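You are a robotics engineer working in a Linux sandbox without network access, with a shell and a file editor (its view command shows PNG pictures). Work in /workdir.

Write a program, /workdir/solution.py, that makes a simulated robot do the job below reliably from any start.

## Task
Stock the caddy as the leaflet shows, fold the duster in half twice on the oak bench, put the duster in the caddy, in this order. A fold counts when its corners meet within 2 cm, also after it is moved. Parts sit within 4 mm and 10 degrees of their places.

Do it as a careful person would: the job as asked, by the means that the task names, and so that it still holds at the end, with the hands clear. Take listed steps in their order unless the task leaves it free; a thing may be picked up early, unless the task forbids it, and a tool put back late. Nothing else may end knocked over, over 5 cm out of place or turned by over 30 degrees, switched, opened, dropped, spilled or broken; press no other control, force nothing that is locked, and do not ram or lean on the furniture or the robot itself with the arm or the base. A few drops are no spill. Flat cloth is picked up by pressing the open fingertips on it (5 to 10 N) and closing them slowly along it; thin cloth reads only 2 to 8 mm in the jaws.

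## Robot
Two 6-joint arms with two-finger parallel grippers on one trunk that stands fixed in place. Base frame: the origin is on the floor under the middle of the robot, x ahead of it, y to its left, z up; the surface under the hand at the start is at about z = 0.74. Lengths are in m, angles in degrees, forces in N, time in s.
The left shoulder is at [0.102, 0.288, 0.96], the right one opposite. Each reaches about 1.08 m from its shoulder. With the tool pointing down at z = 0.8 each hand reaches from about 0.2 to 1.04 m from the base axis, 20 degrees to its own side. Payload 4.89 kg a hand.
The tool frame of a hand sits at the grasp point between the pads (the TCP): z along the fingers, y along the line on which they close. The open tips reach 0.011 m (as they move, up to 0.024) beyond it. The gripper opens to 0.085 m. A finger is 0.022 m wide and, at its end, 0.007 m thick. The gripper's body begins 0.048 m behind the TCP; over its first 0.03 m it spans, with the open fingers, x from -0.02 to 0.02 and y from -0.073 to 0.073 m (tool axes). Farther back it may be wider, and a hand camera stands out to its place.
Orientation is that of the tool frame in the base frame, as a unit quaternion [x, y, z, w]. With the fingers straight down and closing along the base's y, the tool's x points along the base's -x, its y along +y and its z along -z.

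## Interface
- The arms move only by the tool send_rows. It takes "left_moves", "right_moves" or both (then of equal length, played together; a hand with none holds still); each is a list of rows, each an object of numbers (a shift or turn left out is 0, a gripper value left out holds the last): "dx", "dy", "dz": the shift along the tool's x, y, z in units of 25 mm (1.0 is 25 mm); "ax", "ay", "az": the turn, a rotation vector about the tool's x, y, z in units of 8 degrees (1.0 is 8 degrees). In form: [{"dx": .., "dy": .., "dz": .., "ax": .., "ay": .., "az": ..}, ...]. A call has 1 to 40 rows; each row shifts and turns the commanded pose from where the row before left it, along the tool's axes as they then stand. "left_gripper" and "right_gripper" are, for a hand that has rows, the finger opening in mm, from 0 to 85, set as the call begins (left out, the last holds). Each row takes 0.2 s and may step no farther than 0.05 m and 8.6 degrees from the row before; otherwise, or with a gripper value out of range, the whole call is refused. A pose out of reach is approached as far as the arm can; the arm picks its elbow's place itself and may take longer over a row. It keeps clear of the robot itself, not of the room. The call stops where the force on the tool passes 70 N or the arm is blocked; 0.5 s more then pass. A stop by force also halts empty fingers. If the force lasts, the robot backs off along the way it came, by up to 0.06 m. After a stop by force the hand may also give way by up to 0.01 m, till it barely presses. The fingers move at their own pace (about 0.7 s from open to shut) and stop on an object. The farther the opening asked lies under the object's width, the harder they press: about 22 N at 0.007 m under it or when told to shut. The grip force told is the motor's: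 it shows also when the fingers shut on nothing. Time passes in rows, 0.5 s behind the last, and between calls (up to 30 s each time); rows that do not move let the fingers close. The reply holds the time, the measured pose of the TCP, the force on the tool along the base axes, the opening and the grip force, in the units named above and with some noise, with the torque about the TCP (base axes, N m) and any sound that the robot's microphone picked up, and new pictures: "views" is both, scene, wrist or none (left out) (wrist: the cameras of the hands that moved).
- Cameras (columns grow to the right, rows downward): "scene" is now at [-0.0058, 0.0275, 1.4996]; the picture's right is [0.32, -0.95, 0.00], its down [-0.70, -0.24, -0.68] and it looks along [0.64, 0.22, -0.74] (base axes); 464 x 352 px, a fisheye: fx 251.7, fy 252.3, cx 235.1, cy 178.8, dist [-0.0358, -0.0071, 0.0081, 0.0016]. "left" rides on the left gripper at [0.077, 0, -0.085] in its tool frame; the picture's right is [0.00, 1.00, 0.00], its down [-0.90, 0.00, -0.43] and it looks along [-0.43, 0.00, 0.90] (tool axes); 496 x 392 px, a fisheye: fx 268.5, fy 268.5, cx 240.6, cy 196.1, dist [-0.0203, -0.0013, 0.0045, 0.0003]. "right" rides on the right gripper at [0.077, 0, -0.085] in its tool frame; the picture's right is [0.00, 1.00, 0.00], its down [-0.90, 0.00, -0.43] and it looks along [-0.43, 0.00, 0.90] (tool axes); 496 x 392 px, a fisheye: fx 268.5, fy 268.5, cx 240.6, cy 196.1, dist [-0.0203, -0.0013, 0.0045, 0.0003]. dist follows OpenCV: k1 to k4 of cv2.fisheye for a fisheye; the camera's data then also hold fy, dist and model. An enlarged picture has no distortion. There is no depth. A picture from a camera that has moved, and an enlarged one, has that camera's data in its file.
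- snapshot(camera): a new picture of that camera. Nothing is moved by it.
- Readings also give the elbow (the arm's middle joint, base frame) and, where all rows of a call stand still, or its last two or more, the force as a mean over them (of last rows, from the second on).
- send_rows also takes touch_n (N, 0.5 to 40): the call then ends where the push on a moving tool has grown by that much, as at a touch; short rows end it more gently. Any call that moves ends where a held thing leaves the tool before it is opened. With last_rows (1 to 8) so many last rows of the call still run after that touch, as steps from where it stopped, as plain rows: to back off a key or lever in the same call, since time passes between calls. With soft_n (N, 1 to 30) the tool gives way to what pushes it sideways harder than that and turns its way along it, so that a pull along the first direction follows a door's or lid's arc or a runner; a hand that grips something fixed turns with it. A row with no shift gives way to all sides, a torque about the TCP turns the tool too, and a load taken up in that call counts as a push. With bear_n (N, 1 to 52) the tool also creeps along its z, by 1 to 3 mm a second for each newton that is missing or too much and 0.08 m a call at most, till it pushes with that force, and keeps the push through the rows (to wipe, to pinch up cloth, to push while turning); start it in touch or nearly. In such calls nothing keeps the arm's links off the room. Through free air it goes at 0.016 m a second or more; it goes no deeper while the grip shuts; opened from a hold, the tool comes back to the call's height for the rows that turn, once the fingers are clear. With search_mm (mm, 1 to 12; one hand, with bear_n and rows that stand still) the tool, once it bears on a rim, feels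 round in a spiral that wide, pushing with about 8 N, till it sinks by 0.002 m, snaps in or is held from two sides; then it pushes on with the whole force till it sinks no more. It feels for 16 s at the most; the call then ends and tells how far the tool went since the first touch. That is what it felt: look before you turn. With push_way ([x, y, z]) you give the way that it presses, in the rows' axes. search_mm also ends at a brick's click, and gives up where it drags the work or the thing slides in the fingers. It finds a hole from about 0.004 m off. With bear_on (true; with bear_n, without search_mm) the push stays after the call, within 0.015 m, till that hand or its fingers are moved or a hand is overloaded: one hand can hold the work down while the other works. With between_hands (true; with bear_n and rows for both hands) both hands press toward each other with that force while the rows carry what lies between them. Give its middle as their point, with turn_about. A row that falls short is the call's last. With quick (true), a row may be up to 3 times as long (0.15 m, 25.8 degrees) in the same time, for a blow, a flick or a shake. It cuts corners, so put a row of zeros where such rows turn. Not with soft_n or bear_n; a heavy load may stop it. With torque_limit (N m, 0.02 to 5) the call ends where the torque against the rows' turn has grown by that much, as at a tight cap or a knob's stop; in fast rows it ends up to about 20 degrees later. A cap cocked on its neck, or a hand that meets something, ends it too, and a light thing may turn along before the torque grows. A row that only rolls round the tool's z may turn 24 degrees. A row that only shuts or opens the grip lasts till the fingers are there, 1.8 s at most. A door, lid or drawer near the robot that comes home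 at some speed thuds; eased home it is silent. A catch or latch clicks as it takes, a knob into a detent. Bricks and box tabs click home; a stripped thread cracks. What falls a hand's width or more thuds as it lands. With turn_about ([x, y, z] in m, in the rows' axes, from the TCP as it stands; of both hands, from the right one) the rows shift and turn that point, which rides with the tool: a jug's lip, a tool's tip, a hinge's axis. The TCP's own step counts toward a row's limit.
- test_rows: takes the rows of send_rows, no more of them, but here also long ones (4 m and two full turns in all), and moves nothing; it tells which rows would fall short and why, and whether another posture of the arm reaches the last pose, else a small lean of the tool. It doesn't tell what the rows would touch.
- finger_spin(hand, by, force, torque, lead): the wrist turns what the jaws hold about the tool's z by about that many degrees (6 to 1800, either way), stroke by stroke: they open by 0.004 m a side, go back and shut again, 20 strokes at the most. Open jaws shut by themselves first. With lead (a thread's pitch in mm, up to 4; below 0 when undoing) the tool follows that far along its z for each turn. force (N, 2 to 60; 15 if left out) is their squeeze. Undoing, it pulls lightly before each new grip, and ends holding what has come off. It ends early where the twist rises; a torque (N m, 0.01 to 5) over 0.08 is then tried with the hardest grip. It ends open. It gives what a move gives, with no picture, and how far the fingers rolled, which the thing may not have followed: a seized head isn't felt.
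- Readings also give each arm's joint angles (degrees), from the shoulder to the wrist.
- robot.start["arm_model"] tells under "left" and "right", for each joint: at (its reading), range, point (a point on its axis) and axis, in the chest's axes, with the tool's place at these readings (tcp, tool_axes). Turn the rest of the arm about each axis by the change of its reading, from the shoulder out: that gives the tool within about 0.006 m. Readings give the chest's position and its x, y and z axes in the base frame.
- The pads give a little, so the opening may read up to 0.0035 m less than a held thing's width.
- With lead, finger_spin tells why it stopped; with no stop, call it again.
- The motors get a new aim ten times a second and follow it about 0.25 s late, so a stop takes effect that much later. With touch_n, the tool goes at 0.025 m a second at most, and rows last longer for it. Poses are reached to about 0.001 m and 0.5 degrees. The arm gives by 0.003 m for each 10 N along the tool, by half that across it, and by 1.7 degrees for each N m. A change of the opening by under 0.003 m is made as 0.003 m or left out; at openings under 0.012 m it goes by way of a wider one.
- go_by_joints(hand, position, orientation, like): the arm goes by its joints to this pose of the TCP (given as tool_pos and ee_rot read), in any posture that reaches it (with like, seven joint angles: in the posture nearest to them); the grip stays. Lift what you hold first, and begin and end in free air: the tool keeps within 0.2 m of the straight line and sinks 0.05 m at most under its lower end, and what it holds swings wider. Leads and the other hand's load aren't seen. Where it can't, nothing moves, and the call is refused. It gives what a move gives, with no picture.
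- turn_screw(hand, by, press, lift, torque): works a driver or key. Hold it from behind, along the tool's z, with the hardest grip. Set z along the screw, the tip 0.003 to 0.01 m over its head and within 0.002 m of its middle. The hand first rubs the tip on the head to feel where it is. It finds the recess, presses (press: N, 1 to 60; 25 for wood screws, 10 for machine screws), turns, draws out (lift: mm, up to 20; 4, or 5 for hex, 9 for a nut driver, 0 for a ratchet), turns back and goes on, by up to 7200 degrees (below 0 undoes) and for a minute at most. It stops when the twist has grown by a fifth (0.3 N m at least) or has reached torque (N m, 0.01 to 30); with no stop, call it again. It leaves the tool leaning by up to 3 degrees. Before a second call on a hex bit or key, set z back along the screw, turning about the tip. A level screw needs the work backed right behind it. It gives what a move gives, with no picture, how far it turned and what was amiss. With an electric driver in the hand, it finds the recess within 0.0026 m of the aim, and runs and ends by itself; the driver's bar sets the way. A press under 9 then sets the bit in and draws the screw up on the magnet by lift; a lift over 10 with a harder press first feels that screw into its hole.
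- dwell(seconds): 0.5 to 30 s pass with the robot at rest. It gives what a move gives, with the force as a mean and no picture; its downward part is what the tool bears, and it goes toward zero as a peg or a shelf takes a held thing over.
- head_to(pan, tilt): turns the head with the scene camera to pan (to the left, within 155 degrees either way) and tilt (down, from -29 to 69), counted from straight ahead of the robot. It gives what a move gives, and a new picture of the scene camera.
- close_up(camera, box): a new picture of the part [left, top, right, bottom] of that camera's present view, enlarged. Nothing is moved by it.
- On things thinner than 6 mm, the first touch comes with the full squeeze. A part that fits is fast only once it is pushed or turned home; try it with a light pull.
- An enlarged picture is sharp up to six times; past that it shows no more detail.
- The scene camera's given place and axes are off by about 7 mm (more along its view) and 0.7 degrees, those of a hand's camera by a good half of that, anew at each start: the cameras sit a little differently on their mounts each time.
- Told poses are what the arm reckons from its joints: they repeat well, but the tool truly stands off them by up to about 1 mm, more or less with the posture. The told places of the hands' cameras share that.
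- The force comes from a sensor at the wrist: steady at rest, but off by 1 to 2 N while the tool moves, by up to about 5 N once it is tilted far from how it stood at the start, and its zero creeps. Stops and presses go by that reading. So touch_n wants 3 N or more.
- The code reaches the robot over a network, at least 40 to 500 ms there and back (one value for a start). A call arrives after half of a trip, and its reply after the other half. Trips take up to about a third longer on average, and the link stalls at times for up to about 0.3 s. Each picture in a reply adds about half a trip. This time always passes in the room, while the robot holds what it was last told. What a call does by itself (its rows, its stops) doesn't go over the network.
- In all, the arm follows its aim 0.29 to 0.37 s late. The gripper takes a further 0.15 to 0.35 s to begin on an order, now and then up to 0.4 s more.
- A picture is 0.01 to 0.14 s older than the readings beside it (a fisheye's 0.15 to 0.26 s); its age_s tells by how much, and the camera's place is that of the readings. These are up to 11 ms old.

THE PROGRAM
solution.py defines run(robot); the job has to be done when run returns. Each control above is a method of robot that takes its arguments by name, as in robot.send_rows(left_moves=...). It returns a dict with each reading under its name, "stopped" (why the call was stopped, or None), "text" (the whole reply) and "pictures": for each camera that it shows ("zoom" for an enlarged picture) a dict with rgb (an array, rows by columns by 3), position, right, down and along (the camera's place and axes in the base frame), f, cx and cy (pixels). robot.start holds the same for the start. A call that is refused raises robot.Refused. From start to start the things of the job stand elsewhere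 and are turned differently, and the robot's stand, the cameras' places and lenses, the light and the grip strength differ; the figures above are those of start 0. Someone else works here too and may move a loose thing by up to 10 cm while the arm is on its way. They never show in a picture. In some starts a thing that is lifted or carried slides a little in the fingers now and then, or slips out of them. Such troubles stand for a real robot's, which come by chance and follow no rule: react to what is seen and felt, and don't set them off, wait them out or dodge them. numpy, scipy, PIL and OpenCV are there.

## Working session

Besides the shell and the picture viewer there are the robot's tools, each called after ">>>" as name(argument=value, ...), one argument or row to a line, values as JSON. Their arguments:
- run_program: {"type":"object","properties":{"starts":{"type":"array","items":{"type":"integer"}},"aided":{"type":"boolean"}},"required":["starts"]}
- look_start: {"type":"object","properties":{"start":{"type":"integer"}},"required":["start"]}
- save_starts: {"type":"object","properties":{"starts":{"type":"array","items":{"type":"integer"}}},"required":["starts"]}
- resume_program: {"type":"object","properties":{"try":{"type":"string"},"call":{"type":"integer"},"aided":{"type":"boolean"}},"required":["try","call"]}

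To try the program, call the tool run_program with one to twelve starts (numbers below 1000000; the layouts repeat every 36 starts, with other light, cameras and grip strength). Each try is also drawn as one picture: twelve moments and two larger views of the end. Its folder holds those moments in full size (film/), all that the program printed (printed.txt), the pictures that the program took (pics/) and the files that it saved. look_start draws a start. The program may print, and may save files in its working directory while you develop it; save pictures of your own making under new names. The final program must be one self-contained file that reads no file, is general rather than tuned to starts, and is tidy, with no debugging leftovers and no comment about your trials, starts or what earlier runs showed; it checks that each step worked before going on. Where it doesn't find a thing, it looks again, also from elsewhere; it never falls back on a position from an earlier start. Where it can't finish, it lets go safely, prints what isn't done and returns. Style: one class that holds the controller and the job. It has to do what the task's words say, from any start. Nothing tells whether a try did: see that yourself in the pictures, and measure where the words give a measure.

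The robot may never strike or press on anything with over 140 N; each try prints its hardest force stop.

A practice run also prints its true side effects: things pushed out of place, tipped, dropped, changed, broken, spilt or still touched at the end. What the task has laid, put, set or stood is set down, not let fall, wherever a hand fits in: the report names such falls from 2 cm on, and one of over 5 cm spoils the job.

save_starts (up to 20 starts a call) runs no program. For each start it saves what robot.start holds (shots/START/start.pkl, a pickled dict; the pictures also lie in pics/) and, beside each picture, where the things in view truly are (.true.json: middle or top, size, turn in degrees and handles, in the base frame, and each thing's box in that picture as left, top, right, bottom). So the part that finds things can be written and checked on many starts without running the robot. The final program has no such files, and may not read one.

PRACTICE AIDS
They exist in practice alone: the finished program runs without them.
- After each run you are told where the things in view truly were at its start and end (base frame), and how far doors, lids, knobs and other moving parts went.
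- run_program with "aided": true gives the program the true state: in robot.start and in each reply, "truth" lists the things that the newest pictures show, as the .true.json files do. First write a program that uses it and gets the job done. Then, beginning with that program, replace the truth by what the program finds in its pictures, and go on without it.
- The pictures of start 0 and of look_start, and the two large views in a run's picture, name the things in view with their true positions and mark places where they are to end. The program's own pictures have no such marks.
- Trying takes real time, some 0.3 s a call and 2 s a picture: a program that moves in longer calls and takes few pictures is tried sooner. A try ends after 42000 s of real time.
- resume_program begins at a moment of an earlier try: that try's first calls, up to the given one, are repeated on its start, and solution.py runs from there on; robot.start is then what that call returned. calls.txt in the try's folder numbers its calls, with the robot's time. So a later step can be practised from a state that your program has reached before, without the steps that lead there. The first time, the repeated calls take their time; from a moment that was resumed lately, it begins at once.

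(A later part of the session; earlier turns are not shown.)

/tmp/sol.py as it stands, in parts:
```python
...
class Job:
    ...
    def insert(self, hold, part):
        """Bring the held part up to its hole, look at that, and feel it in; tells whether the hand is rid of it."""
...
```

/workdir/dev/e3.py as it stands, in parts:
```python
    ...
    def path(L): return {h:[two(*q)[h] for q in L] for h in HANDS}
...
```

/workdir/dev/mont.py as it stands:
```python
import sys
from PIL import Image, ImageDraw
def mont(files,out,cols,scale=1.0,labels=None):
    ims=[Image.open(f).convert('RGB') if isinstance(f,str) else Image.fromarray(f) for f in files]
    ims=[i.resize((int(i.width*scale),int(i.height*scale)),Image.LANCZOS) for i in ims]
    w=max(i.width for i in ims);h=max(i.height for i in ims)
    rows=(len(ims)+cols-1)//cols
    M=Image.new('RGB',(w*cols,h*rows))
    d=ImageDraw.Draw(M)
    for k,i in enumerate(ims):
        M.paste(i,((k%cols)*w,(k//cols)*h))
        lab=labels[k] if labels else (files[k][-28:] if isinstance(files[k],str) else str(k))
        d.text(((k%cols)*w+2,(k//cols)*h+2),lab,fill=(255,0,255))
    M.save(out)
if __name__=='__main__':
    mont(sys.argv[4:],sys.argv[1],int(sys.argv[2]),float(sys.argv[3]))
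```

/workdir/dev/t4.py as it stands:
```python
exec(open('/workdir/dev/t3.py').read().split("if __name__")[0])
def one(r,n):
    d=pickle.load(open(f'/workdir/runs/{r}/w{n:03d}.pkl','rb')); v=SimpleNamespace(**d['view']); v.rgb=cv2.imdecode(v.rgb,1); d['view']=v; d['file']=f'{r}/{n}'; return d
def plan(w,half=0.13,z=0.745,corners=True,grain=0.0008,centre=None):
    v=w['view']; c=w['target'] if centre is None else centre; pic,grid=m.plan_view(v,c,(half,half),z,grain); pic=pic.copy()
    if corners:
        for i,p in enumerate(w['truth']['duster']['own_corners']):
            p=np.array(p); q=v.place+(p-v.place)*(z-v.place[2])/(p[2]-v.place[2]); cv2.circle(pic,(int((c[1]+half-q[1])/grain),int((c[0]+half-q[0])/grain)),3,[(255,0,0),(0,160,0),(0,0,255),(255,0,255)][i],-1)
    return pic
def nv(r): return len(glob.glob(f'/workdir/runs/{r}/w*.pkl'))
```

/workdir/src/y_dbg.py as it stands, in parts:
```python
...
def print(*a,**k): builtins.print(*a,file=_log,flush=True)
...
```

```bash
cd /workdir; cat src/b_1caddy.py src/b_2parts.py src/y_dbg.py src/y_state.py src/z4.py src/z5.py
```

```text
CADDY = np.array([0.264, 0.212])     # along and across its own axes
CADDY_Z = 0.77
HOLE_Z = 0.7685                      # where the chamfer of a hole ends
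HOLES = np.array([[0.102, 0.076], [0.102, 0.024], [0.102, -0.030], [0.102, -0.078]])
HOLE_RADII = np.array([0.01275, 0.01375, 0.01475, 0.00975])
HOLE_DEPTH = 0.016
WELL = np.array([-0.027, 0.0])
WELL_SIDE = 0.198
WELL_Z = 0.746


def placed(frame, points):
    """Base-frame xy of points that are given in a frame [x, y, yaw]."""
    return frame[:2] + np.asarray(points) @ [direction(frame[2]), direction(frame[2] + 90)]


def seen_from(frame, points):
    """Base-frame xy of points, given in a frame [x, y, yaw]."""
    return placed(np.array([0, 0, -frame[2]]), np.asarray(points) - frame[:2])


def rectangle(frame, size):
    return placed(frame, np.array([[1, 1], [-1, 1], [-1, -1], [1, -1]]) * size / 2)


def match_caddy(view, centre, half, grain=0.002):
    """Frame of the pale tray with its rim, its shaded well and its row of holes, and how well it matches."""
    def fine(levels):
        return np.float32(levels - cv2.GaussianBlur(levels, (0, 0), 6))

    picture, grid = plan_view(view, centre, half, CADDY_Z, grain)
    blue = fine(np.log(np.where(is_duster(picture), picture[..., 0] * 0.9, picture[..., 2]) + 20.0)).clip(-0.2, 0.2)
    steps = np.arange(0.18, -0.181, -grain)
    around = np.stack(np.meshgrid(steps, steps, indexing="ij"), -1)
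    best = (0.0, None)
    for yaw in np.arange(-45, 46, 1.5):
        own = seen_from(np.array([0, 0, yaw]), around)
        beyond = (np.abs(own) > CADDY / 2).any(-1)
        in_hole = (np.linalg.norm(own[..., None, :] - HOLES, axis=-1) < HOLE_RADII).any(-1)
        from_wall = (WELL_SIDE / 2 - np.abs(own - WELL)).min(-1)
        shade = np.select([beyond, in_hole, from_wall > 0], [0, 0.5, np.interp(from_wall, [0.003, 0.015], [0.5, 0.9])], 1)
        _, score, _, (column, row) = cv2.minMaxLoc(cv2.matchTemplate(blue, fine(shade), cv2.TM_CCORR_NORMED))
        if score > best[0]:
            best = (score, np.r_[grid[row, column] - 0.179, yaw])
    return best[::-1]


def fit_hole(view, centre, radius):
    """Middle of the dark round hole near centre; None if there is none."""
    picture, grid = plan_view(view, centre, (radius + 0.02,) * 2, HOLE_Z)
    reach = int(radius * 1000) + 4
    disc = np.hypot(*np.indices((2 * reach + 1,) * 2) - reach) > radius * 1000
    column, row = cv2.minMaxLoc(cv2.matchTemplate(picture[..., 1], np.uint8(disc), cv2.TM_CCOEFF_NORMED))[3]
    centre = grid[row + reach, column + reach]
    light = cv2.GaussianBlur(np.log(view.rgb.mean(-1) + 8), (0, 0), 1)
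    rays = direction(np.arange(0, 360, 6)).T
    for slack in (0.004, 0.002):
        steps = radius + np.arange(-slack, slack, 0.0001)
        points = centre + rays[:, None] * steps[:, None]
        pixels = project(view, np.dstack([points, np.full(points.shape[:2], HOLE_Z)]))
        rise = gaussian_filter1d(map_coordinates(light, pixels.T[::-1], order=1).T, 4, order=1)
        rim = points[np.arange(len(rays)), rise.argmax(1)]
        fit = least_squares(lambda p: (np.hypot(*(rim - p[:2]).T) - p[2]) * 1000, [*centre, radius],
                            loss="cauchy", f_scale=0.4)
        centre = fit.x[:2]
    round_enough = np.mean(np.abs(fit.fun) < 0.8) > 0.7 and abs(fit.x[2] - radius) < 0.0015
    return centre if round_enough and np.median(rise.max(1)) > 0.006 else None


def remounted(view, error):
    """The view from a camera that is shifted and turned by error, along its own axes."""
    return SimpleNamespace(**dict(vars(view), place=view.place + view.axes @ error[:3],
                                  axes=view.axes @ Rotation.from_rotvec(error[3:]).as_matrix()))


def front_edge(views, centre):
    """The x of the step in colour that runs across the bench and stays in place from view to view."""
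    steps = []
    for view in views:
        picture, grid = plan_view(view, centre, (0.16, 0.2), BENCH_Z)
        slope = gaussian_filter1d(np.log(picture + 8.0), 2, axis=0, order=1)
        steps.append(np.abs(np.median(slope, axis=1)).sum(-1))
    return grid[np.argmax(np.min(steps, axis=0)), 0, 0]


COLOURS = (None, "red", "green", "blue", "white", "dark", "metal", "bristle")
UP = np.array([0.0, 0.0, 1.0])
MIDDLE = 0.04           # from a part's foot to about its middle


def make_part(name, hole, rest, *rings):
    """A solid of revolution that lies at a tilt of rest; rings are (height, radius, colour above) in mm."""
    heights, radii = np.array([ring[:2] for ring in rings], float).T / 1000
    return SimpleNamespace(name=name, hole=hole, rest=rest, heights=heights, radii=radii, width=2 * radii.max(),
                           middles=(heights[1:] + heights[:-1]) / 2,
                           colours=[COLOURS.index(ring[2]) for ring in rings[:-1]])


PARTS = [
    make_part("brush", 0, 90, (0, 12, "dark"), (36, 12, None), (36.5, 10.5, "metal"), (46, 10.5, "bristle"),
              (73, 12, "dark"), (75, 10.5)),
    make_part("air puffer", 1, 80, (0, 13, "red"), (16, 13, "red"), (26, 19, "red"), (38, 20.5, "red"), (50, 18, "red"),
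              (59, 11, "red"), (62, 4, "dark"), (92, 2)),
    make_part("cleaner bottle", 2, 90, (0, 14, "white"), (18, 14, "blue"), (44, 14, "white"), (50, 14, "white"),
              (57, 9, "blue"), (72, 9)),
    make_part("swab tube", 3, 90, (0, 9, "green"), (56, 9.2, "white"), (68, 9.5)),
]


def colour_evidence(view, scale):
    """A layer for each of COLOURS: 1 where a small thing has that colour, -1 where it has not."""
    def square(size):
        return np.ones((int(size * scale) | 1,) * 2, np.uint8)

    red, yellow, light = hues(view.rgb, 0.8)
    shade = cv2.morphologyEx(light, cv2.MORPH_BLACKHAT, square(0.04))
    shine = cv2.morphologyEx(light, cv2.MORPH_TOPHAT, square(0.04))
    rough = cv2.GaussianBlur(np.hypot(*np.gradient(light)), (0, 0), 0.001 * scale) * scale / 1000
    dark = (shade - 0.42) / 0.2 - np.maximum(0, (yellow - 0.3) / 0.12) - np.maximum(0, (-red - 0.08) / 0.1)
    white = np.minimum.reduce([(0.4 - red - yellow) / 0.1, (red + 0.1) / 0.05, (shine - 0.17) / 0.12])
    layers = np.clip([
        0 * red,
        np.minimum((red - 0.62) / 0.15, (red - yellow - 0.2) / 0.15),
        np.minimum.reduce([(yellow - red - 0.57) / 0.08, (-red - 0.05) / 0.08, yellow / 0.05]),
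        np.minimum((-red - yellow - 0.35) / 0.15, -yellow / 0.1),
        white,
        dark,
        np.maximum(white, np.minimum((rough - 0.06) / 0.04, 0.3)),
        np.minimum.reduce([(rough - 0.03) / 0.04, (red + 0.05) / 0.1, (0.55 - yellow) / 0.1]).clip(-0.7, 0.5),
    ], -1, 1)
    return layers


def drawing(view, part, foot, axis):
    """The pixels (rows, columns) that the part would cover in the view, and its colour at each."""
    side = unit(np.cross(axis, [0.6, 0.3, 0.7]))
    circle = direction(np.arange(0, 360, 22.5)).T @ [side, np.cross(axis, side)]
    points = foot + part.heights[:, None, None] * axis + part.radii[:, None, None] * circle
    if np.min((points - view.place) @ view.axes[:, 2]) < 0.02:
        return np.zeros((3, 0), int)
    pixels = project(view, points)
    low = np.clip(pixels.min((0, 1)), 0, np.subtract(view.rgb.shape[1::-1], 1)).astype(int)
    high = np.clip(pixels.max((0, 1)) + 2, low + 1, view.rgb.shape[1::-1]).astype(int)
    drawn = np.zeros((high - low)[::-1], np.uint8)
    pixels = np.int32((pixels - low).clip(-1e4, 1e4) * 16)
    for band in np.argsort(-np.abs(part.middles - (view.place - foot) @ axis)):
        cv2.fillConvexPoly(drawn, cv2.convexHull(pixels[band:band + 2].reshape(-1, 2)), part.colours[band], shift=4)
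    rows, columns = np.nonzero(drawn)
    return rows + low[1], columns + low[0], drawn[rows, columns]


def agreement(view, part, foot, axis):
    """Summed evidence, in square mm, over the part as it would look in the view; and the area summed."""
    rows, columns, colours = drawing(view, part, foot, axis)
    return np.array([view.evidence[colours, rows, columns].sum(), len(rows)]) * (1000 / view.scale) ** 2


def balls(part, foot, axis):
    """Balls [x, y, z, radius] that fill a part."""
    return [[*(foot + h * axis), np.interp(h, part.heights, part.radii)]
            for h in np.linspace(0.011, part.heights[-1] - 0.005, 7)]


def hand_balls(part, play):
    """Balls that fill a hand, in its tool frame, whose jaws stand that far off the part."""
    jaw = part.width / 2 + play
    finger = ((jaw + 0.002, 0.013, 0.012), (jaw + 0.008, -0.01, 0.015), (jaw + 0.02, -0.04, 0.02))
    return ([[0, side * y, z, r] for side in (-1, 1) for y, z, r in finger]
            + [[0, 0, -0.09, 0.04], [0, 0, -0.17, 0.05], [0.065, 0, -0.085, 0.02], [-0.045, 0, -0.11, 0.02]])


def lowest_z(goal, load, things):
    """How low the TCP may be at a pose for the load's balls to pass over the bench, the board and the things."""
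    centres = at(goal, 0) + rotation(goal).apply(load[:, :3])
    apart = things[:, :3] - centres[:, None]
    overlap = (load[:, 3:] + things[:, 3] + 0.012) ** 2 - (apart[..., :2] ** 2).sum(-1)
    over_things = np.where(overlap > 0, apart[..., 2] + np.sqrt(np.abs(overlap)) + 0.012, 0).max()
    return max(over_things, (BENCH_Z + 0.018 + load[:, 3] - centres[:, 2]).max())


def part_guesses(view, part):
    """Poses (foot, axis) that would put a band of the part onto a patch of its colour."""
    for colour in set(part.colours) & set(range(1, 6)):
        _, _, sizes, middles = cv2.connectedComponentsWithStats(np.uint8(view.evidence[colour] > 0.3))
        areas = sizes[:, 4] / view.scale ** 2
        bands = part.middles[np.equal(part.colours, colour)]
        for i in [i for i in np.argsort(-areas) if i and 0.00008 < areas[i] < 0.003][:6]:
            ray = view.axes @ [*(middles[i] - view.centre) / view.focus, 1]
            for along in bands if len(bands) < 3 else [bands.mean()]:
                stances = [(UP, along + lift) for lift in (0, 0.01)]
                stances += [(at(direction(a), 0), part.width / 2 + lift) for a in range(0, 360, 30) for lift in (0, 0.025)]
                for axis, height in stances:
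                    yield view.place + ray * (BENCH_Z + height - view.place[2]) / ray[2] - along * axis, axis


def leaning(tilt, pointing):
    return at(direction(pointing) * np.sin(np.radians(tilt)), np.cos(np.radians(tilt)))


def make_hold(hand, along, depth, angle):
    """How a part sits in a hand: its foot and axis in the tool frame, and its angle to the fingers."""
    axis = -leaning(angle, 0)
    return SimpleNamespace(hand=hand, angle=angle, axis=axis, foot=depth * UP - along * axis)


def refine_part(views, part, middle, axis, turns):
    """The pose near the given one that agrees best with the views; the axis may swing along turns."""
    def posed(p):
        turned = unit(axis + 0.2 * p[3:] @ turns)
        return middle + 0.006 * p[:3] - MIDDLE * turned, turned

    count = 3 + len(turns)
    best = minimize(lambda p: -sum(agreement(view, part, *posed(p))[0] for view in views), np.zeros(count),
                    method="Nelder-Mead", options=dict(initial_simplex=np.eye(count + 1, count) - 0.2, xatol=0.03, fatol=3))
    foot, axis = posed(best.x)
    total, area = np.transpose([agreement(view, part, foot, axis) for view in views])
    return SimpleNamespace(foot=foot, axis=axis, middle=foot + MIDDLE * axis, tilt=np.degrees(np.arccos(axis[2])),
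                           total=total.sum(), quality=total / np.maximum(area, 250))


def locate_part(views, part):
    """Where the part is in views from two sides; None if they do not show it."""
    guesses = [guess for view in views for guess in part_guesses(view, part)]
    guesses.sort(key=lambda guess: -sum(agreement(view, part, *guess)[0] for view in views))
    chosen = guesses[:3] + [guess for guess in guesses[3:] if guess[1] is UP][:1]
    fits = [refine_part(views, part, foot + MIDDLE * axis, axis, np.linalg.svd(axis[None])[2][1:]) for foot, axis in chosen]
    best = max(fits, key=lambda fit: fit.total, default=None)
    if best is None:
        return None
    pointing = heading(best.axis)
    if best.tilt < 30:
        steady = refine_part(views, part, best.middle, UP, np.zeros((0, 3)))
    else:
        steady = refine_part(views, part, best.middle, leaning(part.rest, pointing), leaning(90, pointing + 90)[None])
    return steady if steady.total > 0.85 * best.total else best

import pickle, time, builtins, traceback
from PIL import Image
np.set_printoptions(precision=4,suppress=True,linewidth=200)
_log=open('log.txt','w')
def print(*a,**k): builtins.print(*a,file=_log,flush=True)
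TN={'brush':'stubby brush'}
def mm(v): return np.round(np.array(v)*1000,1).tolist()
_locate=locate_part
def locate_part(views,part):
    s=Dbg.me; t0=time.time(); f=_locate(views,part); t=s.P.get(TN.get(part.name,part.name)); o=f'  LOC {part.name} '
    if f is not None:
        c=f.foot+f.axis*part.heights[-1]/2; o+=f'c {mm(c)} tilt {np.degrees(np.arccos(f.axis[2])):.0f} hd {heading(f.axis):.0f} q {np.round(f.quality,2)} tot {f.total:.0f}'
        if t: o+=f" ERR {mm(c-t['centre'])} truetilt {t['tilt']}"
    print(o,f'{time.time()-t0:.1f}s'); return f
class Dbg(Job):
    n=0; k=0; truth=None; tag='it'; t0=time.time(); P={}; nv=0
    def __init__(s,robot):
        Job.__init__(s,robot); Dbg.me=s; s.take(robot.start)
    def take(s,r):
        if r.get('truth') is not None:
            s.truth=r['truth']
            for t in s.truth:
                if 'top' in t: continue
                old=s.P.get(t['name'])
                if old and 'centre' in t and np.linalg.norm(np.subtract(old['centre'],t['centre']))>0.003: print('   truth:',t['name'],t['centre'],'tilt',t.get('tilt'),'yaw',t.get('yaw'),'c',s.n)
                s.P[t['name']]=t
    def debug(s,*a):
        if a[0]=='INHAND':
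            _,hold,seat,best,steady,area=a; h=hold.hand; t=s.P.get(TN.get(s.cur.name,s.cur.name)); o=''
            if t: o='truemid-exp '+str(mm(s.turn(h).inv().apply(np.array(t['centre'])-s.place(h))-hold.foot-hold.axis*s.cur.heights[-1]/2))+f" tilt {t['tilt']}"
            print('INHAND',s.cur.name[:5],'ang',round(hold.angle),'d',mm(seat['foot']-hold.foot),round(seat['angle']-hold.angle),f'best {best/area:.2f} gain {(best-steady)/area:.2f}',o,'w',s.nv)
        elif a[0]=='FAR':
            C=s.corners(); print('FAR',mm(a[1]),None if C is None else mm((C-s.work)[np.argsort(C[:,2])[:2]]))
        elif a[0]=='FINAL': s.measure(placed(s.caddy, WELL), PACKET, 0.01, 0.035)
        elif a[0]=='BEAR':
            if a[3]>3 or min(a[2])<4 or max(a[2])>14 or abs(a[1]).max()>3: print(*a)
        elif a[0]=='SLID': pass
        elif a[0]=='SHEET': s.quad('SHEET',a[1])
        elif a[0]=='JAWS':
            for h in HANDS[:1]:
                v=s.call('close_up',camera=h,box=[160,160,320,290])['pictures']['zoom']; s.k+=1; Image.fromarray(v['rgb']).save(f's{s.k:02d}_{a[0]}{h}.png')
            print(a[0],np.round(1000*(s.corners()-s.place('right'))).astype(int).tolist(),'open',mm([s.opening(h) for h in HANDS]))
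        elif a[0] in('HANG','LAID'):
            v=s.call('close_up',camera='right',box=[60,40,430,390])['pictures']['zoom']; s.k+=1; Image.fromarray(v['rgb']).save(f's{s.k:02d}_{a[0]}.png'); C=s.corners(); D=np.linalg.norm(C[:,None]-C,axis=-1)*1000
            print(a[0],np.round(1000*(C-s.place('right'))).astype(int).tolist(),'D',np.round([D[0,1],D[1,2],D[2,3],D[3,0],D[0,2],D[1,3]]).astype(int).tolist(),'c',s.n)
        else: print(*a)
    cap=2500; wide=50; low=True
    def quad(s,tag,q):
        C=s.corners(); o=f"{tag} edges {mm(q.edges)} stray {mm(q.stray)} gaps {mm(q.gaps)} rel {mm(q.corners-s.work[:2])}"
        if C is not None:
            D=np.linalg.norm(C[:,None]-C,axis=-1)*1000
            o+=f"\n     TRUE {mm(C-s.work)} d01,12,23,30,02,13 {np.round([D[0,1],D[1,2],D[2,3],D[3,0],D[0,2],D[1,3]]).astype(int).tolist()}"
        print(o,s.stamp())
    def survey(s,*a,**k):
        r=Job.survey(s,*a,**k); t=s.P.get('duster'); print('SURVEY area %.4f'%r[1],t and t.get('open'),s.stamp()); return r
    def measure(s,*a):
        q=Job.measure(s,*a); s.quad('MEASURE '+traceback.extract_stack()[-2].name,q); return q
    def pinch(s,grips,*a,**k):
        r=Job.pinch(s,grips,*a,**k); C=s.corners()
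        print('PINCH',{h:(mm(sp-s.work[:2]),round(y),round(s.opening(h)*1000,1),None if C is None else round(1000*np.hypot(*(C[:,:2]-sp).T).min())) for h,(sp,y,*_) in grips.items()},r,s.stamp()); return r
    def has_slid(s,hold,part):
        s.cur=part; s.hold0=SimpleNamespace(**vars(hold)); return Job.has_slid(s,hold,part)
    def call(s,control,**a):
        if s.state['time_s']>s.cap: raise KeyError('time cap')
        r=Job.call(s,control,**a); s.n+=1; s.take(r)
        if r.get('stopped') and 'as much as was asked' not in r['stopped']: print('STOP c',s.n,r['stopped'][:160])
        if control=='test_rows' and 'every row' not in r['text']: print('TEST',r['text'][:130].replace('\n',' '))
        if 'search_mm' in a: print('SEARCH',r['text'][-260:].replace('\n',' '),list(r)[-6:])
        if 'sound' in r and r['sound']: print('SOUND c',s.n,r['sound'])
        return r
    def corners(s):
        t=s.P.get('duster'); return None if t is None else np.array(t['own_corners'])
    def follow(s,legs,**k):
        ok=Job.follow(s,legs,**k)
        if not ok and not k.get('bear_n') and not (k.get('touch_n') and s.state['stopped']): print('SHORT c',s.n,{h:mm(s.place(h)-q[:3]) for h,q in legs[-1].items()},[l[:230] for l in s.state['text'].split('\n') if 'short' in l or 'reach' in l or ' arm' in l][:2])
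        return ok
    def enlarge(s,hand,target,half):
        s.v=v=Job.enlarge(s,hand,target,half); s.nv+=1
        d=dict(vars(v),rgb=cv2.imencode('.png',v.rgb)[1])
        pickle.dump(dict(view=d,truth=dict(s.P),fresh=[t['name'] for t in s.truth or []],by=[f.name for f in traceback.extract_stack()[-5:-1]],hand=hand,target=target,half=half,call=s.n,hold=getattr(s,'hold0',None),part=getattr(s,'cur',PARTS[0]).hole,caddy=s.caddy,work=s.work,board=s.board,edge=s.edge,mount=s.mount,pose=s.pose(hand)),open(f'w{s.nv:03d}.pkl','wb'))
        return v
    def stamp(s): return f"t {s.state['time_s']:.0f} real {time.time()-s.t0:.0f} c {s.n} w {s.nv}"
    def tr(s,name,key='centre'): return s.P.get(name,{}).get(key)
    def calibrate(s,hand):
        r=Job.calibrate(s,hand); m=s.mount[hand]; print('CAL',hand,r,mm(m[:3]),np.round(np.degrees(m[3:]),2),'caddy',s.caddy,s.tr('caddy'),s.stamp()); return r
    def find_caddy(s,*a,**k):
        r=Job.find_caddy(s,*a,**k); print('CADDY',s.caddy,s.tr('caddy'),s.stamp()); return r
    def map_bench(s):
        Job.map_bench(s); print('MAP edge-caddy',round(s.edge-s.caddy[0],4),'work',s.work,'board',None if s.board is None else s.board.mean(0),s.tr('cleaning job board'),s.stamp())
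    def scan(s,hand,centre,half,parts):
        print('SCAN',hand,centre,half,s.stamp()); return Job.scan(s,hand,centre,half,parts)
    def pick(s,part,fit,check):
        r=Job.pick(s,part,fit,check); print('PICK',part.name,r and (r.hand,round(r.angle),s.opening(r.hand),s.pose(r.hand).round(3)),s.stamp()); return r
    def release(s,hand,part):
        print('RELEASE',hand,s.pose(hand).round(4),s.state[hand+'_wrist_force'],s.opening(hand),s.stamp()); Job.release(s,hand,part)
    def insert(s,hold,part):
        r=Job.insert(s,hold,part); print('INSERT',part.name,r,s.stamp()); return r
STATES=[{'name': '066_start254', 'keys': [[0.5247, 0.2925, 0.8671], [0.5267, 0.2712, 0.8081], [0.5285, 0.2388, 0.8094], [0.5299, 0.208, 0.8083], [0.5326, 0.1759, 0.8085], [0.5337, 0.1435, 0.8092], [0.5352, 0.1126, 0.8084], [0.5374, 0.0801, 0.8092], [0.5381, 0.049, 0.8085], [0.548, 0.0168, 0.8092], [0.5599, -0.0164, 0.808], [0.573, -0.0479, 0.8094], [0.5862, -0.0806, 0.8087], [0.5979, -0.1126, 0.8085], [0.61, -0.1457, 0.837], [0.6237, -0.1771, 0.842], [0.631, -0.1993, 0.8377], [0.631, -0.1993, 0.8377], [0.6467, -0.1993, 0.8425], [0.6795, -0.1996, 0.8427], [0.7006, -0.1989, 0.8363], [0.5481, -0.2735, 1.0958], [0.5135, 0.1161, 1.0843], [0.5137, -0.111, 1.0857], [0.5294, 0.0008, 0.8612], [0.537, -0.0166, 0.8092], [0.5471, -0.0469, 0.8105], [0.5613, -0.0792, 0.8108], [0.5731, -0.1122, 0.81], [0.5856, -0.1445, 0.8371], [0.5983, -0.1769, 0.8442], [0.6105, -0.2095, 0.8384], [0.6226, -0.2423, 0.8381], [0.6278, -0.2536, 0.8389], [0.6278, -0.2536, 0.8389], [0.6422, -0.253, 0.8442], [0.6702, -0.253, 0.8446], [0.6898, -0.2529, 0.8448], [0.6986, -0.2532, 0.8368], [0.5442, -0.2782, 1.0959], [0.513, 0.1154, 1.0845], [0.5129, -0.1106, 1.0861], [0.5291, 0.0021, 0.8615], [0.5309, -0.0189, 0.8114], [0.5321, -0.0501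, 0.812], [0.5348, -0.0806, 0.8118], [0.5375, -0.1134, 0.8123], [0.5388, -0.1429, 0.8365], [0.5472, -0.1759, 0.8454], [0.567, -0.2085, 0.8359], [0.5875, -0.2413, 0.8117], [0.6074, -0.2745, 0.812], [0.6203, -0.2956, 0.8391], [0.627, -0.3069, 0.8389], [0.627, -0.3069, 0.8389], [0.6414, -0.3072, 0.8451], [0.6707, -0.3062, 0.8455], [0.6889, -0.3068, 0.8459], [0.699, -0.3069, 0.8372], [0.5442, -0.276, 1.0961], [0.5135, 0.1148, 1.085], [0.5141, -0.1101, 1.0856], [0.5289, 0.0012, 0.8604], [0.5351, -0.0206, 0.8071], [0.544, -0.0524, 0.8058], [0.5531, -0.0849, 0.8069], [0.5615, -0.1167, 0.8064], [0.5709, -0.1483, 0.835], [0.5785, -0.1801, 0.8396], [0.5887, -0.2129, 0.8113], [0.5972, -0.2441, 0.8111], [0.6063, -0.2762, 0.8111], [0.6176, -0.3081, 0.8098], [0.6198, -0.3391, 0.7992], [0.6256, -0.3555, 0.8344], [0.6256, -0.3555, 0.8344], [0.6214, -0.3375, 0.8069], [0.6129, -0.3089, 0.8065], [0.6037, -0.2768, 0.8065], [0.6102, -0.2556, 0.8147], [0.6169, -0.2237, 0.8145], [0.6247, -0.1912, 0.8442], [0.6337, -0.1595, 0.8429], [0.6411, -0.1276, 0.8132], [0.6232, -0.0953, 0.8141], [0.5925, -0.0619, 0.8144], [0.5612, -0.0298, 0.8137], [0.5398, -0.0086, 0.8169], [0.53, 0.0024, 0.8167], [0.5443, -0.2762, 1.0977], [0.514, 0.1156, 1.0856], [0.5139, -0.1104, 1.0868], [0.5241, 0.0003, 0.8598], [0.5284, -0.0181, 0.8062], [0.536, -0.0467, 0.8055], [0.5451, -0.0796, 0.8065], [0.554, -0.1115, 0.8064], [0.5625, -0.1442, 0.8116], [0.5714, -0.1767, 0.8399], [0.5806, -0.2084, 0.8334], [0.5885, -0.2415, 0.8064], [0.5978, -0.2733, 0.8065], [0.6065, -0.3066, 0.8056], [0.6154, -0.339, 0.8065], [0.6216, -0.3598, 0.8373], [0.6216, -0.3598, 0.8373], [0.6378, -0.3604, 0.8392], [0.6689, -0.3602, 0.8401], [0.6857, -0.3611, 0.8397], [0.691, -0.3609, 0.836], [0.5365, -0.2832, 1.0966], [0.5357, -0.2844, 1.0969], [0.6129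, 0.059, 1.0674], [0.6062, 0.0007, 1.0674], [0.5345, 0.0002, 1.0116], [0.535, -0.2838, 1.096], [0.6125, 0.0603, 1.0663], [0.5361, -0.2839, 1.0956], [0.6111, 0.0592, 1.0674], [0.6067, 0.0002, 1.0672], [0.5267, -0.0004, 1.0076], [0.537, -0.2854, 1.096]], 'caddy': [0.58728, -0.28509, 1.5], 'work': [0.57778, 0.05912, 0.74], 'edge': 0.40977929211254116, 'board': [[0.47628000378608704, 0.2939099967479706], [0.718280017375946, 0.2939099967479706], [0.718280017375946, 0.4359099864959717], [0.47628000378608704, 0.4359099864959717]], 'mount': {'left': [0.00687, -0.00165, 0.00091, -0.00095, 0.00753, 0.00516], 'right': [-0.00186, -0.00485, -0.00175, -0.00645, 0.00087, -0.0]}}]
class Rob:
    def __init__(s,r): s.r=r; s.start=dict(r.start); s.start['pictures']={h:r.snapshot(camera=h)['pictures'][h] for h in HANDS}
    def __getattr__(s,k): return getattr(s.r,k)
def resumed(robot,cls=None):
    rb=Rob(robot); s=(cls or Dbg)(rb); s.call('dwell',seconds=0.5)
    st=min(STATES,key=lambda t:np.abs(np.subtract(t['keys'],s.place('right'))).sum(1).min()); print('STATE',st['name']); s.name=st['name']
    s.caddy,s.work,s.board=(np.array(st[k]) for k in('caddy','work','board')); s.edge=st['edge']; s.mount={h:np.array(v) for h,v in st['mount'].items()}
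    return s
def shot(s,tag,hand=None,half=0.13,dz=-0.08):
    """scene zoom on what hangs under the right hand; true corners in the tool frame"""
    c=s.place('right')+[0,0,dz]
    if hand: v=s.enlarge(hand,c,(half,)*3)
    else:
        if not hasattr(s,'scene'): s.scene=s.call('snapshot',camera='scene')['pictures']['scene']
        p=s.scene; w=SimpleNamespace(dist=p['dist'],place=np.array(p['position']),axes=np.c_[p['right'],p['down'],p['along']],focus=np.array([p['f'],p['fy']]),centre=np.array([p['cx'],p['cy']]))
        px=project(w,c); b=np.clip([px[0]-55,px[1]-50,px[0]+55,px[1]+50],0,[464,352,464,352]).astype(int).tolist(); v=SimpleNamespace(rgb=s.call('close_up',camera='scene',box=b)['pictures']['zoom']['rgb'])
    s.k+=1; Image.fromarray(v.rgb).save(f's{s.k:02d}_{tag}.png'); C=s.corners()
    print('SHOT',tag,np.round(1000*(C-s.place('right'))).astype(int).tolist(),'maxd',round(1000*np.linalg.norm(C[:,None]-C,axis=-1).max()))
def run(robot):
    s=Dbg(robot); s.cap=2200
    try: s.do(); print('END',s.stamp())
    except Exception: print(traceback.format_exc()[-600:])
def run(robot):
    s=resumed(robot); s.cap=s.state['time_s']+500
    try:
        strip=s.measure(s.work[:2]-[0.028,0],(DUSTER/2,DUSTER))
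        s.press({hand: (corner + [0.012, -0.012 * SIDE[hand]], 0) for hand, corner in zip(HANDS, strip.corners)})
        s.stow(s.second_fold(strip)); print('DONE',s.stamp())
    except Exception: print(traceback.format_exc()[-400:])
```

```bash
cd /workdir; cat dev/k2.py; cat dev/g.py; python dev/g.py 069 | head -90
```

```text
exec(open('/workdir/dev/t4.py').read())
import sys,re,ast; sys.path.insert(0,'/workdir/dev')
from mont import mont
# args: RUN start:wF2 ... ; shows strip ends, jaws, packet corner
F=[]
for a in sys.argv[2:]:
    st,k=a.split(':'); r=f'{sys.argv[1]}_start{st}'; L=open(f'/workdir/runs/{r}/log.txt').read().split('\n')
    e=[i for i,l in enumerate(L) if l.startswith('MEASURE second_fold') and L[i+1].split()[-1]==k][0]; b=max(i for i in range(e) if L[i].startswith('MEASURE first_fold'))
    print('==',a)
    for l in L[b:e+2]:
        if l.startswith(('JUT','JAWS','LAID','FAR')): print(' ',l[:100].replace(', ',','))
        if 'TRUE' in l: print('  T',np.round(ast.literal_eval(re.search(r'TRUE (\[\[.*?\]\])',l).group(1))).astype(int).tolist())
    def crop(w,c,h=0.04,g=0.0005): return plan(w,h,z=0.743,grain=g,centre=np.array(c))
    w=one(r,int(L[b+1].split()[-1])); C=np.array(w['truth']['duster']['own_corners']); o=np.argsort(-C[:,1]); F+=[crop(w,C[o[:2]].mean(0)),crop(w,C[o[2:]].mean(0))]
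    w=one(r,int(k)); F.append(crop(w,np.mean(w['truth']['duster']['own_corners'],0))); F.append(cv2.resize(plan(w,0.11,grain=0.001),(160,160),interpolation=cv2.INTER_AREA))
mont(F,"/tmp/a.png",8,1)
import sys,glob,re,ast,numpy as np
for d in sorted(glob.glob('runs/'+sys.argv[1]+'*')):
    L=open(d+'/log.txt').read().split('\n'); print('==',d[5:]); n=0; o=''; on=False
    for i,l in enumerate(L):
        if l.startswith('SURVEY'): n+=1
        if l.startswith('SHEET'): sh=l,L[i+1]
        if l.startswith('MEASURE') and 'TRUE' in L[i+1]:
            C=np.array(ast.literal_eval(re.search(r'TRUE (\[\[.*?\]\])',L[i+1]).group(1))); tag=l.split()[1]
            e=re.search(r'edges (\[.*?\]) stray (\S+)',l); E='/'.join('%.0f'%v for v in ast.literal_eval(e.group(1)))+' s%.0f'%float(e.group(2))
            D=np.linalg.norm(C[:,None]-C,axis=-1); w=L[i+1].split()[-1]
            if tag=='first_fold':
                S='/'.join('%.0f'%v for v in ast.literal_eval(re.search(r'edges (\[.*?\])',sh[0]).group(1)))
                k=np.argsort(-C[:,1]); pr=[sorted(k[:2],key=lambda j:C[j,2]),sorted(k[2:],key=lambda j:C[j,2])]
                o+=f"  n{n-1} {S} F1 w{w} "+' '.join("%.0f,%.0f,%.0f"%tuple(C[b]-C[a]) for a,b in pr)+' '+E
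            elif tag in('second_fold','stow'): o+=f" | {'F2' if tag[1]=='e' else 'ST'} w{w} max {D.max():.0f} {E}"
            elif tag=='debug': o+=f' | END {D.max():.0f}'
            elif tag=='turn_round' and 'F2' in o: o+=f' ({D.max():.0f})'
            n=0
        if l.startswith(('Folding','Not done','Done','KeyError','Traceback')): print(o,'->',l[:5 if l[0]=='D' else 60].replace('Folding anew: ',''),('n%d'%n if n else '')); o=''
        if l.startswith(('STOP','SHORT')): o+=' ['+l[:16]+']'
== 069_start264
 [STOP c 103 stopp] [STOP c 310 stopp] [SHORT c 310 {'ri] [STOP c 409 stopp]  n4 317/282/301/286 F1 w178 -1,6,2 -3,7,4 320/156/311/159 s6 | F2 w183 max 8 161/154/159/164 s2 (8) | ST w187 max 9 157/158/160/155 s2 | END 9 -> Done: 
== 069_start265
 [STOP c 76 stoppe] [SHORT c 76 {'rig] -> Not done: stocking the caddy; folding the duster and putting 
== 069_start266
 [STOP c 409 stopp]  n5 313/312/312/317 F1 w165 -5,-7,0 -1,-5,6 323/158/314/159 s7 [SHORT c 488 {'ri] | F2 w170 max 22 158/157/159/162 s4 (21) | ST w175 max 27 156/154/160/154 s2 | END 24 -> Done: 
== 069_start267
 [STOP c 107 stopp]  n5 313/295/309/304 F1 w176 22,16,1 1,9,1 323/157/317/155 s12 | F2 w181 max 27 161/155/161/160 s3 (27) | ST w185 max 122 164/153/155/159 s6 | END 122 -> Done: 
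== 069_start268
  n10 317/297/313/304 F1 w183 -3,2,1 4,3,2 315/159/316/158 s6 | F2 w188 max 12 160/157/161/158 s2 (10) | ST w192 max 9 157/154/159/154 s3 | END 9 -> Done: 
== 069_start269
  n4 320/278/310/289 F1 w168 -2,3,1 -2,2,3 318/158/315/160 s6 | F2 w173 max 10 161/157/163/160 s4 (10) | ST w177 max 11 160/156/159/156 s4 | END 10 -> Done: 
== 069_start270
  n8 316/284/314/284 F1 w160 -4,-6,11 0,-2,4 318/158/315/161 s5 | F2 w165 max 18 160/156/160/158 s2 (17) | ST w169 max 15 157/155/159/155 s3 | END 15 -> Done: 
== 069_start271
 [SHORT c 63 {'rig] [SHORT c 139 {'ri] [SHORT c 225 {'ri]  n11 313/283/311/283 F1 w163 24,-23,15 -2,-5,4 319/157/314/159 s5 | F2 w168 max 31 158/157/158/159 s3 (30) [STOP c 684 stopp] [SHORT c 684 {'ri] | ST w173 max 32 158/155/160/155 s2 | END 31 -> Done: 
== 069_start272
 [STOP c 91 stoppe] [SHORT c 91 {'rig] [STOP c 342 stopp] [SHORT c 342 {'ri]  n5 312/318/314/314 F1 w223 -7,-9,1 -4,-5,6 323/159/317/158 s8 | F2 w228 max 21 161/156/161/160 s2 (20) | ST w233 max 18 157/156/158/155 s3 | END 17 -> Done: 
== 069_start273
  n6 314/317/312/314 F1 w153 1,-2,6 -2,-2,3 317/159/313/158 s4 | F2 w158 max 16 160/161/162/158 s5 (15) [STOP c 527 stopp] [SHORT c 527 {'ri] | ST w163 max 13 159/146/159/164 s8 | END 14 -> Done: 
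== 069_start274
 [STOP c 183 stopp]  n4 314/285/313/285 F1 w158 -3,-2,2 -2,1,5 315/158/316/161 s5 | F2 w163 max 11 160/158/163/158 s4 (11) | ST w167 max 10 158/154/159/156 s3 | END 10 -> Done: 
== 069_start275
 [STOP c 344 stopp]  n5 311/312/316/317 F1 w156 0,-3,11 -2,-1,2 315/155/314/159 s5 | F2 w161 max 14 160/153/159/158 s2 (14) [STOP c 516 stopp] [SHORT c 516 {'ri] | ST w165 max 12 157/154/158/155 s2 | END 12 -> Done: 
```

```bash
cd /workdir; cat dev/t4.py; cat dev/mont.py; python - <<'E'
exec(open('/workdir/dev/t4.py').read())
import sys; sys.path.insert(0,'/workdir/dev')
from mont import mont
F=[]
for st,n in ((266,170),(267,181),(271,168),(272,228),(270,165),(264,183)):
    w=one(f'069_start{st}',n); C=np.array(w['truth']['duster']['own_corners']); print(st,w['view'].rgb.shape if hasattr(w['view'],'rgb') else None, round(w['view'].scale), np.round((C-C.mean(0)*[1,1,0]-[0,0,.74])*1000).astype(int).tolist())
    F.append(plan(w,0.04,z=0.746,grain=0.00025,centre=C.mean(0)))
mont(F,'/tmp/a.png',3,1)
E
```

```text
exec(open('/workdir/dev/t3.py').read().split("if __name__")[0])
def one(r,n):
    d=pickle.load(open(f'/workdir/runs/{r}/w{n:03d}.pkl','rb')); v=SimpleNamespace(**d['view']); v.rgb=cv2.imdecode(v.rgb,1); d['view']=v; d['file']=f'{r}/{n}'; return d
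def plan(w,half=0.13,z=0.745,corners=True,grain=0.0008,centre=None):
    v=w['view']; c=w['target'] if centre is None else centre; pic,grid=m.plan_view(v,c,(half,half),z,grain); pic=pic.copy()
    if corners:
        for i,p in enumerate(w['truth']['duster']['own_corners']):
            p=np.array(p); q=v.place+(p-v.place)*(z-v.place[2])/(p[2]-v.place[2]); cv2.circle(pic,(int((c[1]+half-q[1])/grain),int((c[0]+half-q[0])/grain)),3,[(255,0,0),(0,160,0),(0,0,255),(255,0,255)][i],-1)
    return pic
def nv(r): return len(glob.glob(f'/workdir/runs/{r}/w*.pkl'))
import sys
from PIL import Image, ImageDraw
def mont(files,out,cols,scale=1.0,labels=None):
    ims=[Image.open(f).convert('RGB') if isinstance(f,str) else Image.fromarray(f) for f in files]
    ims=[i.resize((int(i.width*scale),int(i.height*scale)),Image.LANCZOS) for i in ims]
    w=max(i.width for i in ims);h=max(i.height for i in ims)
    rows=(len(ims)+cols-1)//cols
    M=Image.new('RGB',(w*cols,h*rows))
    d=ImageDraw.Draw(M)
    for k,i in enumerate(ims):
        M.paste(i,((k%cols)*w,(k//cols)*h))
        lab=labels[k] if labels else (files[k][-28:] if isinstance(files[k],str) else str(k))
        d.text(((k%cols)*w+2,(k//cols)*h+2),lab,fill=(255,0,255))
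    M.save(out)
if __name__=='__main__':
    mont(sys.argv[4:],sys.argv[1],int(sys.argv[2]),float(sys.argv[3]))
266 (496, 496, 3) 1737 [[2, 2, 6], [-8, -2, 17], [7, -2, 1], [1, 3, 1]]
267 (496, 496, 3) 1736 [[10, -14, 1], [-9, 3, 7], [6, 3, 10], [-6, 8, 1]]
271 (496, 496, 3) 1739 [[14, 6, 1], [-8, 2, 23], [1, 7, 18], [-6, -16, 9]]
272 (496, 496, 3) 1731 [[3, 2, 8], [-8, -4, 17], [6, -2, 1], [-2, 4, 1]]
270 (496, 496, 3) 1726 [[4, -1, 1], [-6, -2, 16], [3, 0, 9], [-2, 3, 9]]
264 (496, 496, 3) 1731 [[-1, 0, 10], [-3, 1, 6], [4, 1, 4], [-1, -1, 2]]
```

View /tmp/a.png

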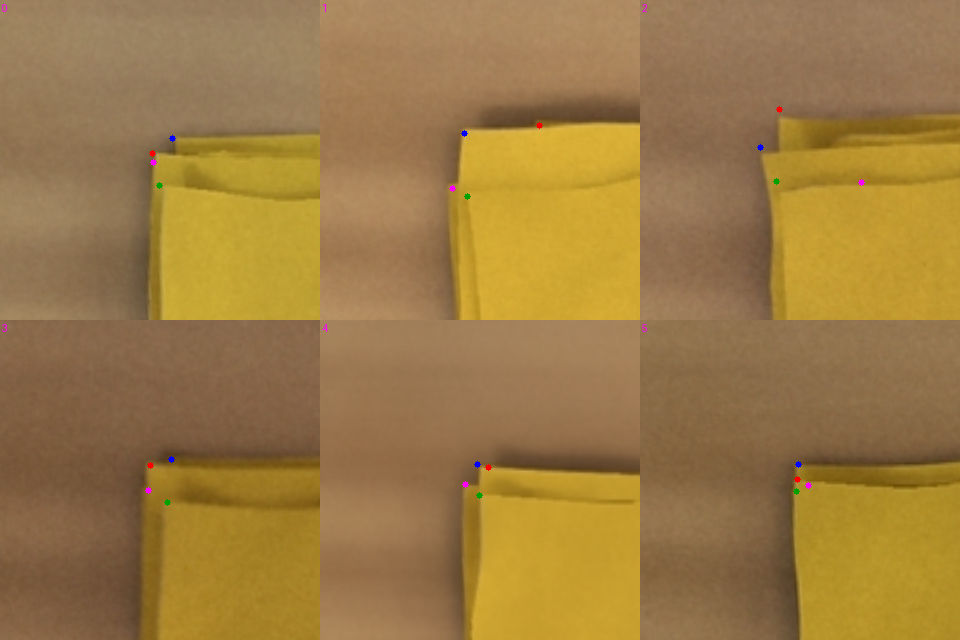

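```bash
cd /workdir; cat > dev/lay.py <<'E'
"""per-layer corner offsets (u toward open end, v toward open side, z) relative to the bottom corner, at F1/F2/turned/ST/END"""
import sys,glob,re,ast,numpy as np
def arr(l,key): return np.array(ast.literal_eval(re.search(key+r' (\[\[.*?\]\])',l).group(1)))
def recs(runs):
  for run in runs:
    for d in sorted(glob.glob('/workdir/runs/'+run+'*')):
        try: L=open(d+'/log.txt').read().split('\n')
        except FileNotFoundError: continue
        R=None
        for i,l in enumerate(L):
            if l.startswith('SHEET') and 'TRUE' in L[i+1]: sh=(l,L[i+1])
            if l.startswith('JAWS') and R is not None: R.setdefault('jaws',[]).append(ast.literal_eval(l.split('open ')[1]))
            if l.startswith('MEASURE') and 'TRUE' in L[i+1]:
                tag=l.split()[1]; C=arr(L[i+1],'TRUE'); Q=arr(l,'rel')
                q=dict(C=C,Q=Q,w=int(L[i+1].split()[-1]),edges=np.array(ast.literal_eval(re.search(r'edges (\[.*?\])',l).group(1))),stray=float(re.search(r'stray (\S+)',l).group(1)),gaps=np.array(ast.literal_eval(re.search(r'gaps (\[.*?\])',l).group(1))))
                if tag=='first_fold':
                    if R: yield R
                    S=arr(sh[1],'TRUE'); SQ=arr(sh[0],'rel'); ids=[int(np.argmin(np.linalg.norm(S[:,:2]-c,axis=1))) for c in SQ]  # NL NR FR FL
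                    R=dict(name=d.split('/')[-1],order=[ids[3],ids[0],ids[1],ids[2]],S=S[ids],SQ=SQ,sw=int(sh[1].split()[-1]),sgaps=np.array(ast.literal_eval(re.search(r'gaps (\[.*?\])',sh[0]).group(1))),sedges=np.array(ast.literal_eval(re.search(r'edges (\[.*?\])',sh[0]).group(1))),sstray=float(re.search(r'stray (\S+)',sh[0]).group(1)),F1=q)
                elif R is not None:
                    key={'second_fold':'F2','stow':'ST','debug':'END'}.get(tag) or (('T2' if 'F2' in R else 'T1') if tag=='turn_round' else ('J2' if 'F2' in R else 'J1'))
                    R[key]=q
        if R: yield R
def offs(R,key):
    C=R[key]['C'][R['order']]; s=1 if key=='F2' else -1
    return np.c_[s*(C[:,:2]-C[0,:2]),C[:,2]-C[0,2]][1:]
def maxd(C): return np.linalg.norm(C[:,None]-C,axis=-1).max()
if __name__=='__main__':
    A={k:[] for k in('F2','END')}
    for R in recs(sys.argv[1:]):
        C=R['F1']['C'][R['order']]; o=R['name'][:3]+R['name'][9:]+' F1 L %3.0f,%3.0f,%2.0f R %3.0f,%3.0f,%2.0f'%(*(C[1]-C[0]),*(C[2]-C[3]))
        for k in('F2','END'):
            if k in R:
                O=offs(R,k); o+=f" | {k} {maxd(R[k]['C']):3.0f} "+' '.join('%3.0f,%3.0f,%2.0f'%tuple(r) for r in O)
                if maxd(R[k]['C'])<28: A[k].append(O)
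        if 'F2' in R: print(o)
    for k in A:
        if A[k]: print(k,len(A[k]),'mean',np.mean(A[k],0).round(1).tolist(),'sd',np.std(A[k],0).round(1).tolist())
E
python dev/lay.py 066 069
```

```text
066252 F1 L  -6, -9, 5 R  -5,-11, 3 | F2  23  -8,  5, 4  -7,  2,10 -21,  2, 8
066253 F1 L   0,  0, 2 R  -1,  1, 2 | F2   9   1,  1, 2   2, -5, 6  -3, -4, 8
066255 F1 L   2, -7,13 R   0, -6,10 | F2  21  -6,  0, 9   1, -5, 7 -14, -7,14
066256 F1 L  -1, -5, 1 R  -3, -4, 3 | F2  16  -4,  1, 1  -5, -3, 3 -14, -6, 6
066257 F1 L   2,  7, 1 R  -3, 14,15 | F2  28   9, -2, 1  11, -7, 4  -6,-10,23
066258 F1 L  -1,  2, 1 R  -2,  4, 3 | F2  22   3,  0, 2  11, -5, 4   6, -5,21
066258 F1 L  -1,  2, 1 R  -3,  5,12 | F2  13   2,  1, 1   6, -4, 1  -1, -3,12
066259 F1 L  -7, -7, 5 R  -5, -5, 1 | F2  36  -7,  7, 5   6,-11,21 -13,-21,26
066259 F1 L  -6,  7, 8 R  -4, 11,-2 | F2  20  15,  7, 9  17, -2,11  15,  3,13
066260 F1 L  -1,  3, 6 R   1,  9, 8 | F2  33   4,  0, 5   4, -5,12 -17, -5,28
066262 F1 L  -3, -5, 7 R  -3, -3, 1 | F2  14  -2,  1, 7  -1, -1, 8  -8, -3,11
066263 F1 L  -9, -7, 0 R   1, -6, 2 | F2  18  -7, 10, 0   8,  2, 5  -4,  4,10
069264 F1 L  -1,  6, 2 R  -3,  7, 4 | F2   8   5,  2, 2  -2,  2, 4   0,  1, 8 | END   9   4, -0, 1   1, -0, 3   1, -1, 9
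069266 F1 L  -5, -7, 0 R  -1, -5, 6 | F2  22  -6,  5, 0  -5,  4, 5 -15,  0,16 | END  24  -2,  2, 0  -4,  3, 5 -16,  3,17
069267 F1 L -22,-16,-1 R  -1, -9,-1 | F2  27 -16, 22, 0  -4, 17, 9 -19, 17, 6 | END 122  13,121, 0  27,114, 9  11,116, 4
069268 F1 L  -3,  2, 1 R   4,  3, 2 | F2  12   1,  2, 2  -1, -5,10  -4, -3,11 | END   9   1,  2, 2   1, -5, 7  -4, -2, 8
069269 F1 L  -2,  3, 1 R  -2,  2, 3 | F2  10   2,  2, 2   1, -3, 4  -2, -3, 9 | END  10   2,  2, 2   3, -4, 4  -2, -3, 9
069270 F1 L  -4, -6,11 R   0, -2, 4 | F2  18  -6,  4, 8  -1,  1, 8 -10, -1,15 | END  15  -3,  4, 4  -0, -0, 4  -7, -1,13
069271 F1 L  24,-23,15 R  -2, -5, 4 | F2  31 -20,-22, 8 -13,  1,17 -22, -4,22 | END  31 -19,-24, 4  -5,  1, 9 -15, -1,13
069272 F1 L  -7, -9, 1 R  -4, -5, 6 | F2  21  -8,  6, 0  -3,  4, 7 -14, -2,16 | END  17  -1,  5, 1   1,  3, 6 -10, -1,14
069273 F1 L   1, -2, 6 R  -2, -2, 3 | F2  16  -2, -1, 5  -8, -5, 7 -12, -6, 8 | END  14   9, -4, 3  -1, -7, 7  -2, -7,11
069274 F1 L  -3, -2, 2 R  -2,  1, 5 | F2  11  -2,  3, 1   2, -4, 1  -6, -3, 8 | END  10  -1,  2, 3   3, -3, 3  -5, -1, 8
069275 F1 L   0, -3,11 R  -2, -1, 2 | F2  14  -1, -1, 2  -6, -1, 5 -10, -4, 9 | END  12   1,  1, 4  -2, -0, 6  -7, -2, 9
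F2 20 mean [[-1.5, 3.4, 2.9], [0.8, -0.9, 6.0], [-7.1, -1.6, 11.6]] sd [[6.6, 5.2, 3.0], [6.6, 5.2, 2.8], [8.3, 5.4, 4.6]]
END 9 mean [[1.1, 1.6, 2.2], [0.2, -1.4, 5.0], [-5.8, -1.7, 10.9]] sd [[3.4, 2.4, 1.3], [2.1, 3.3, 1.5], [4.8, 2.4, 3.0]]
```

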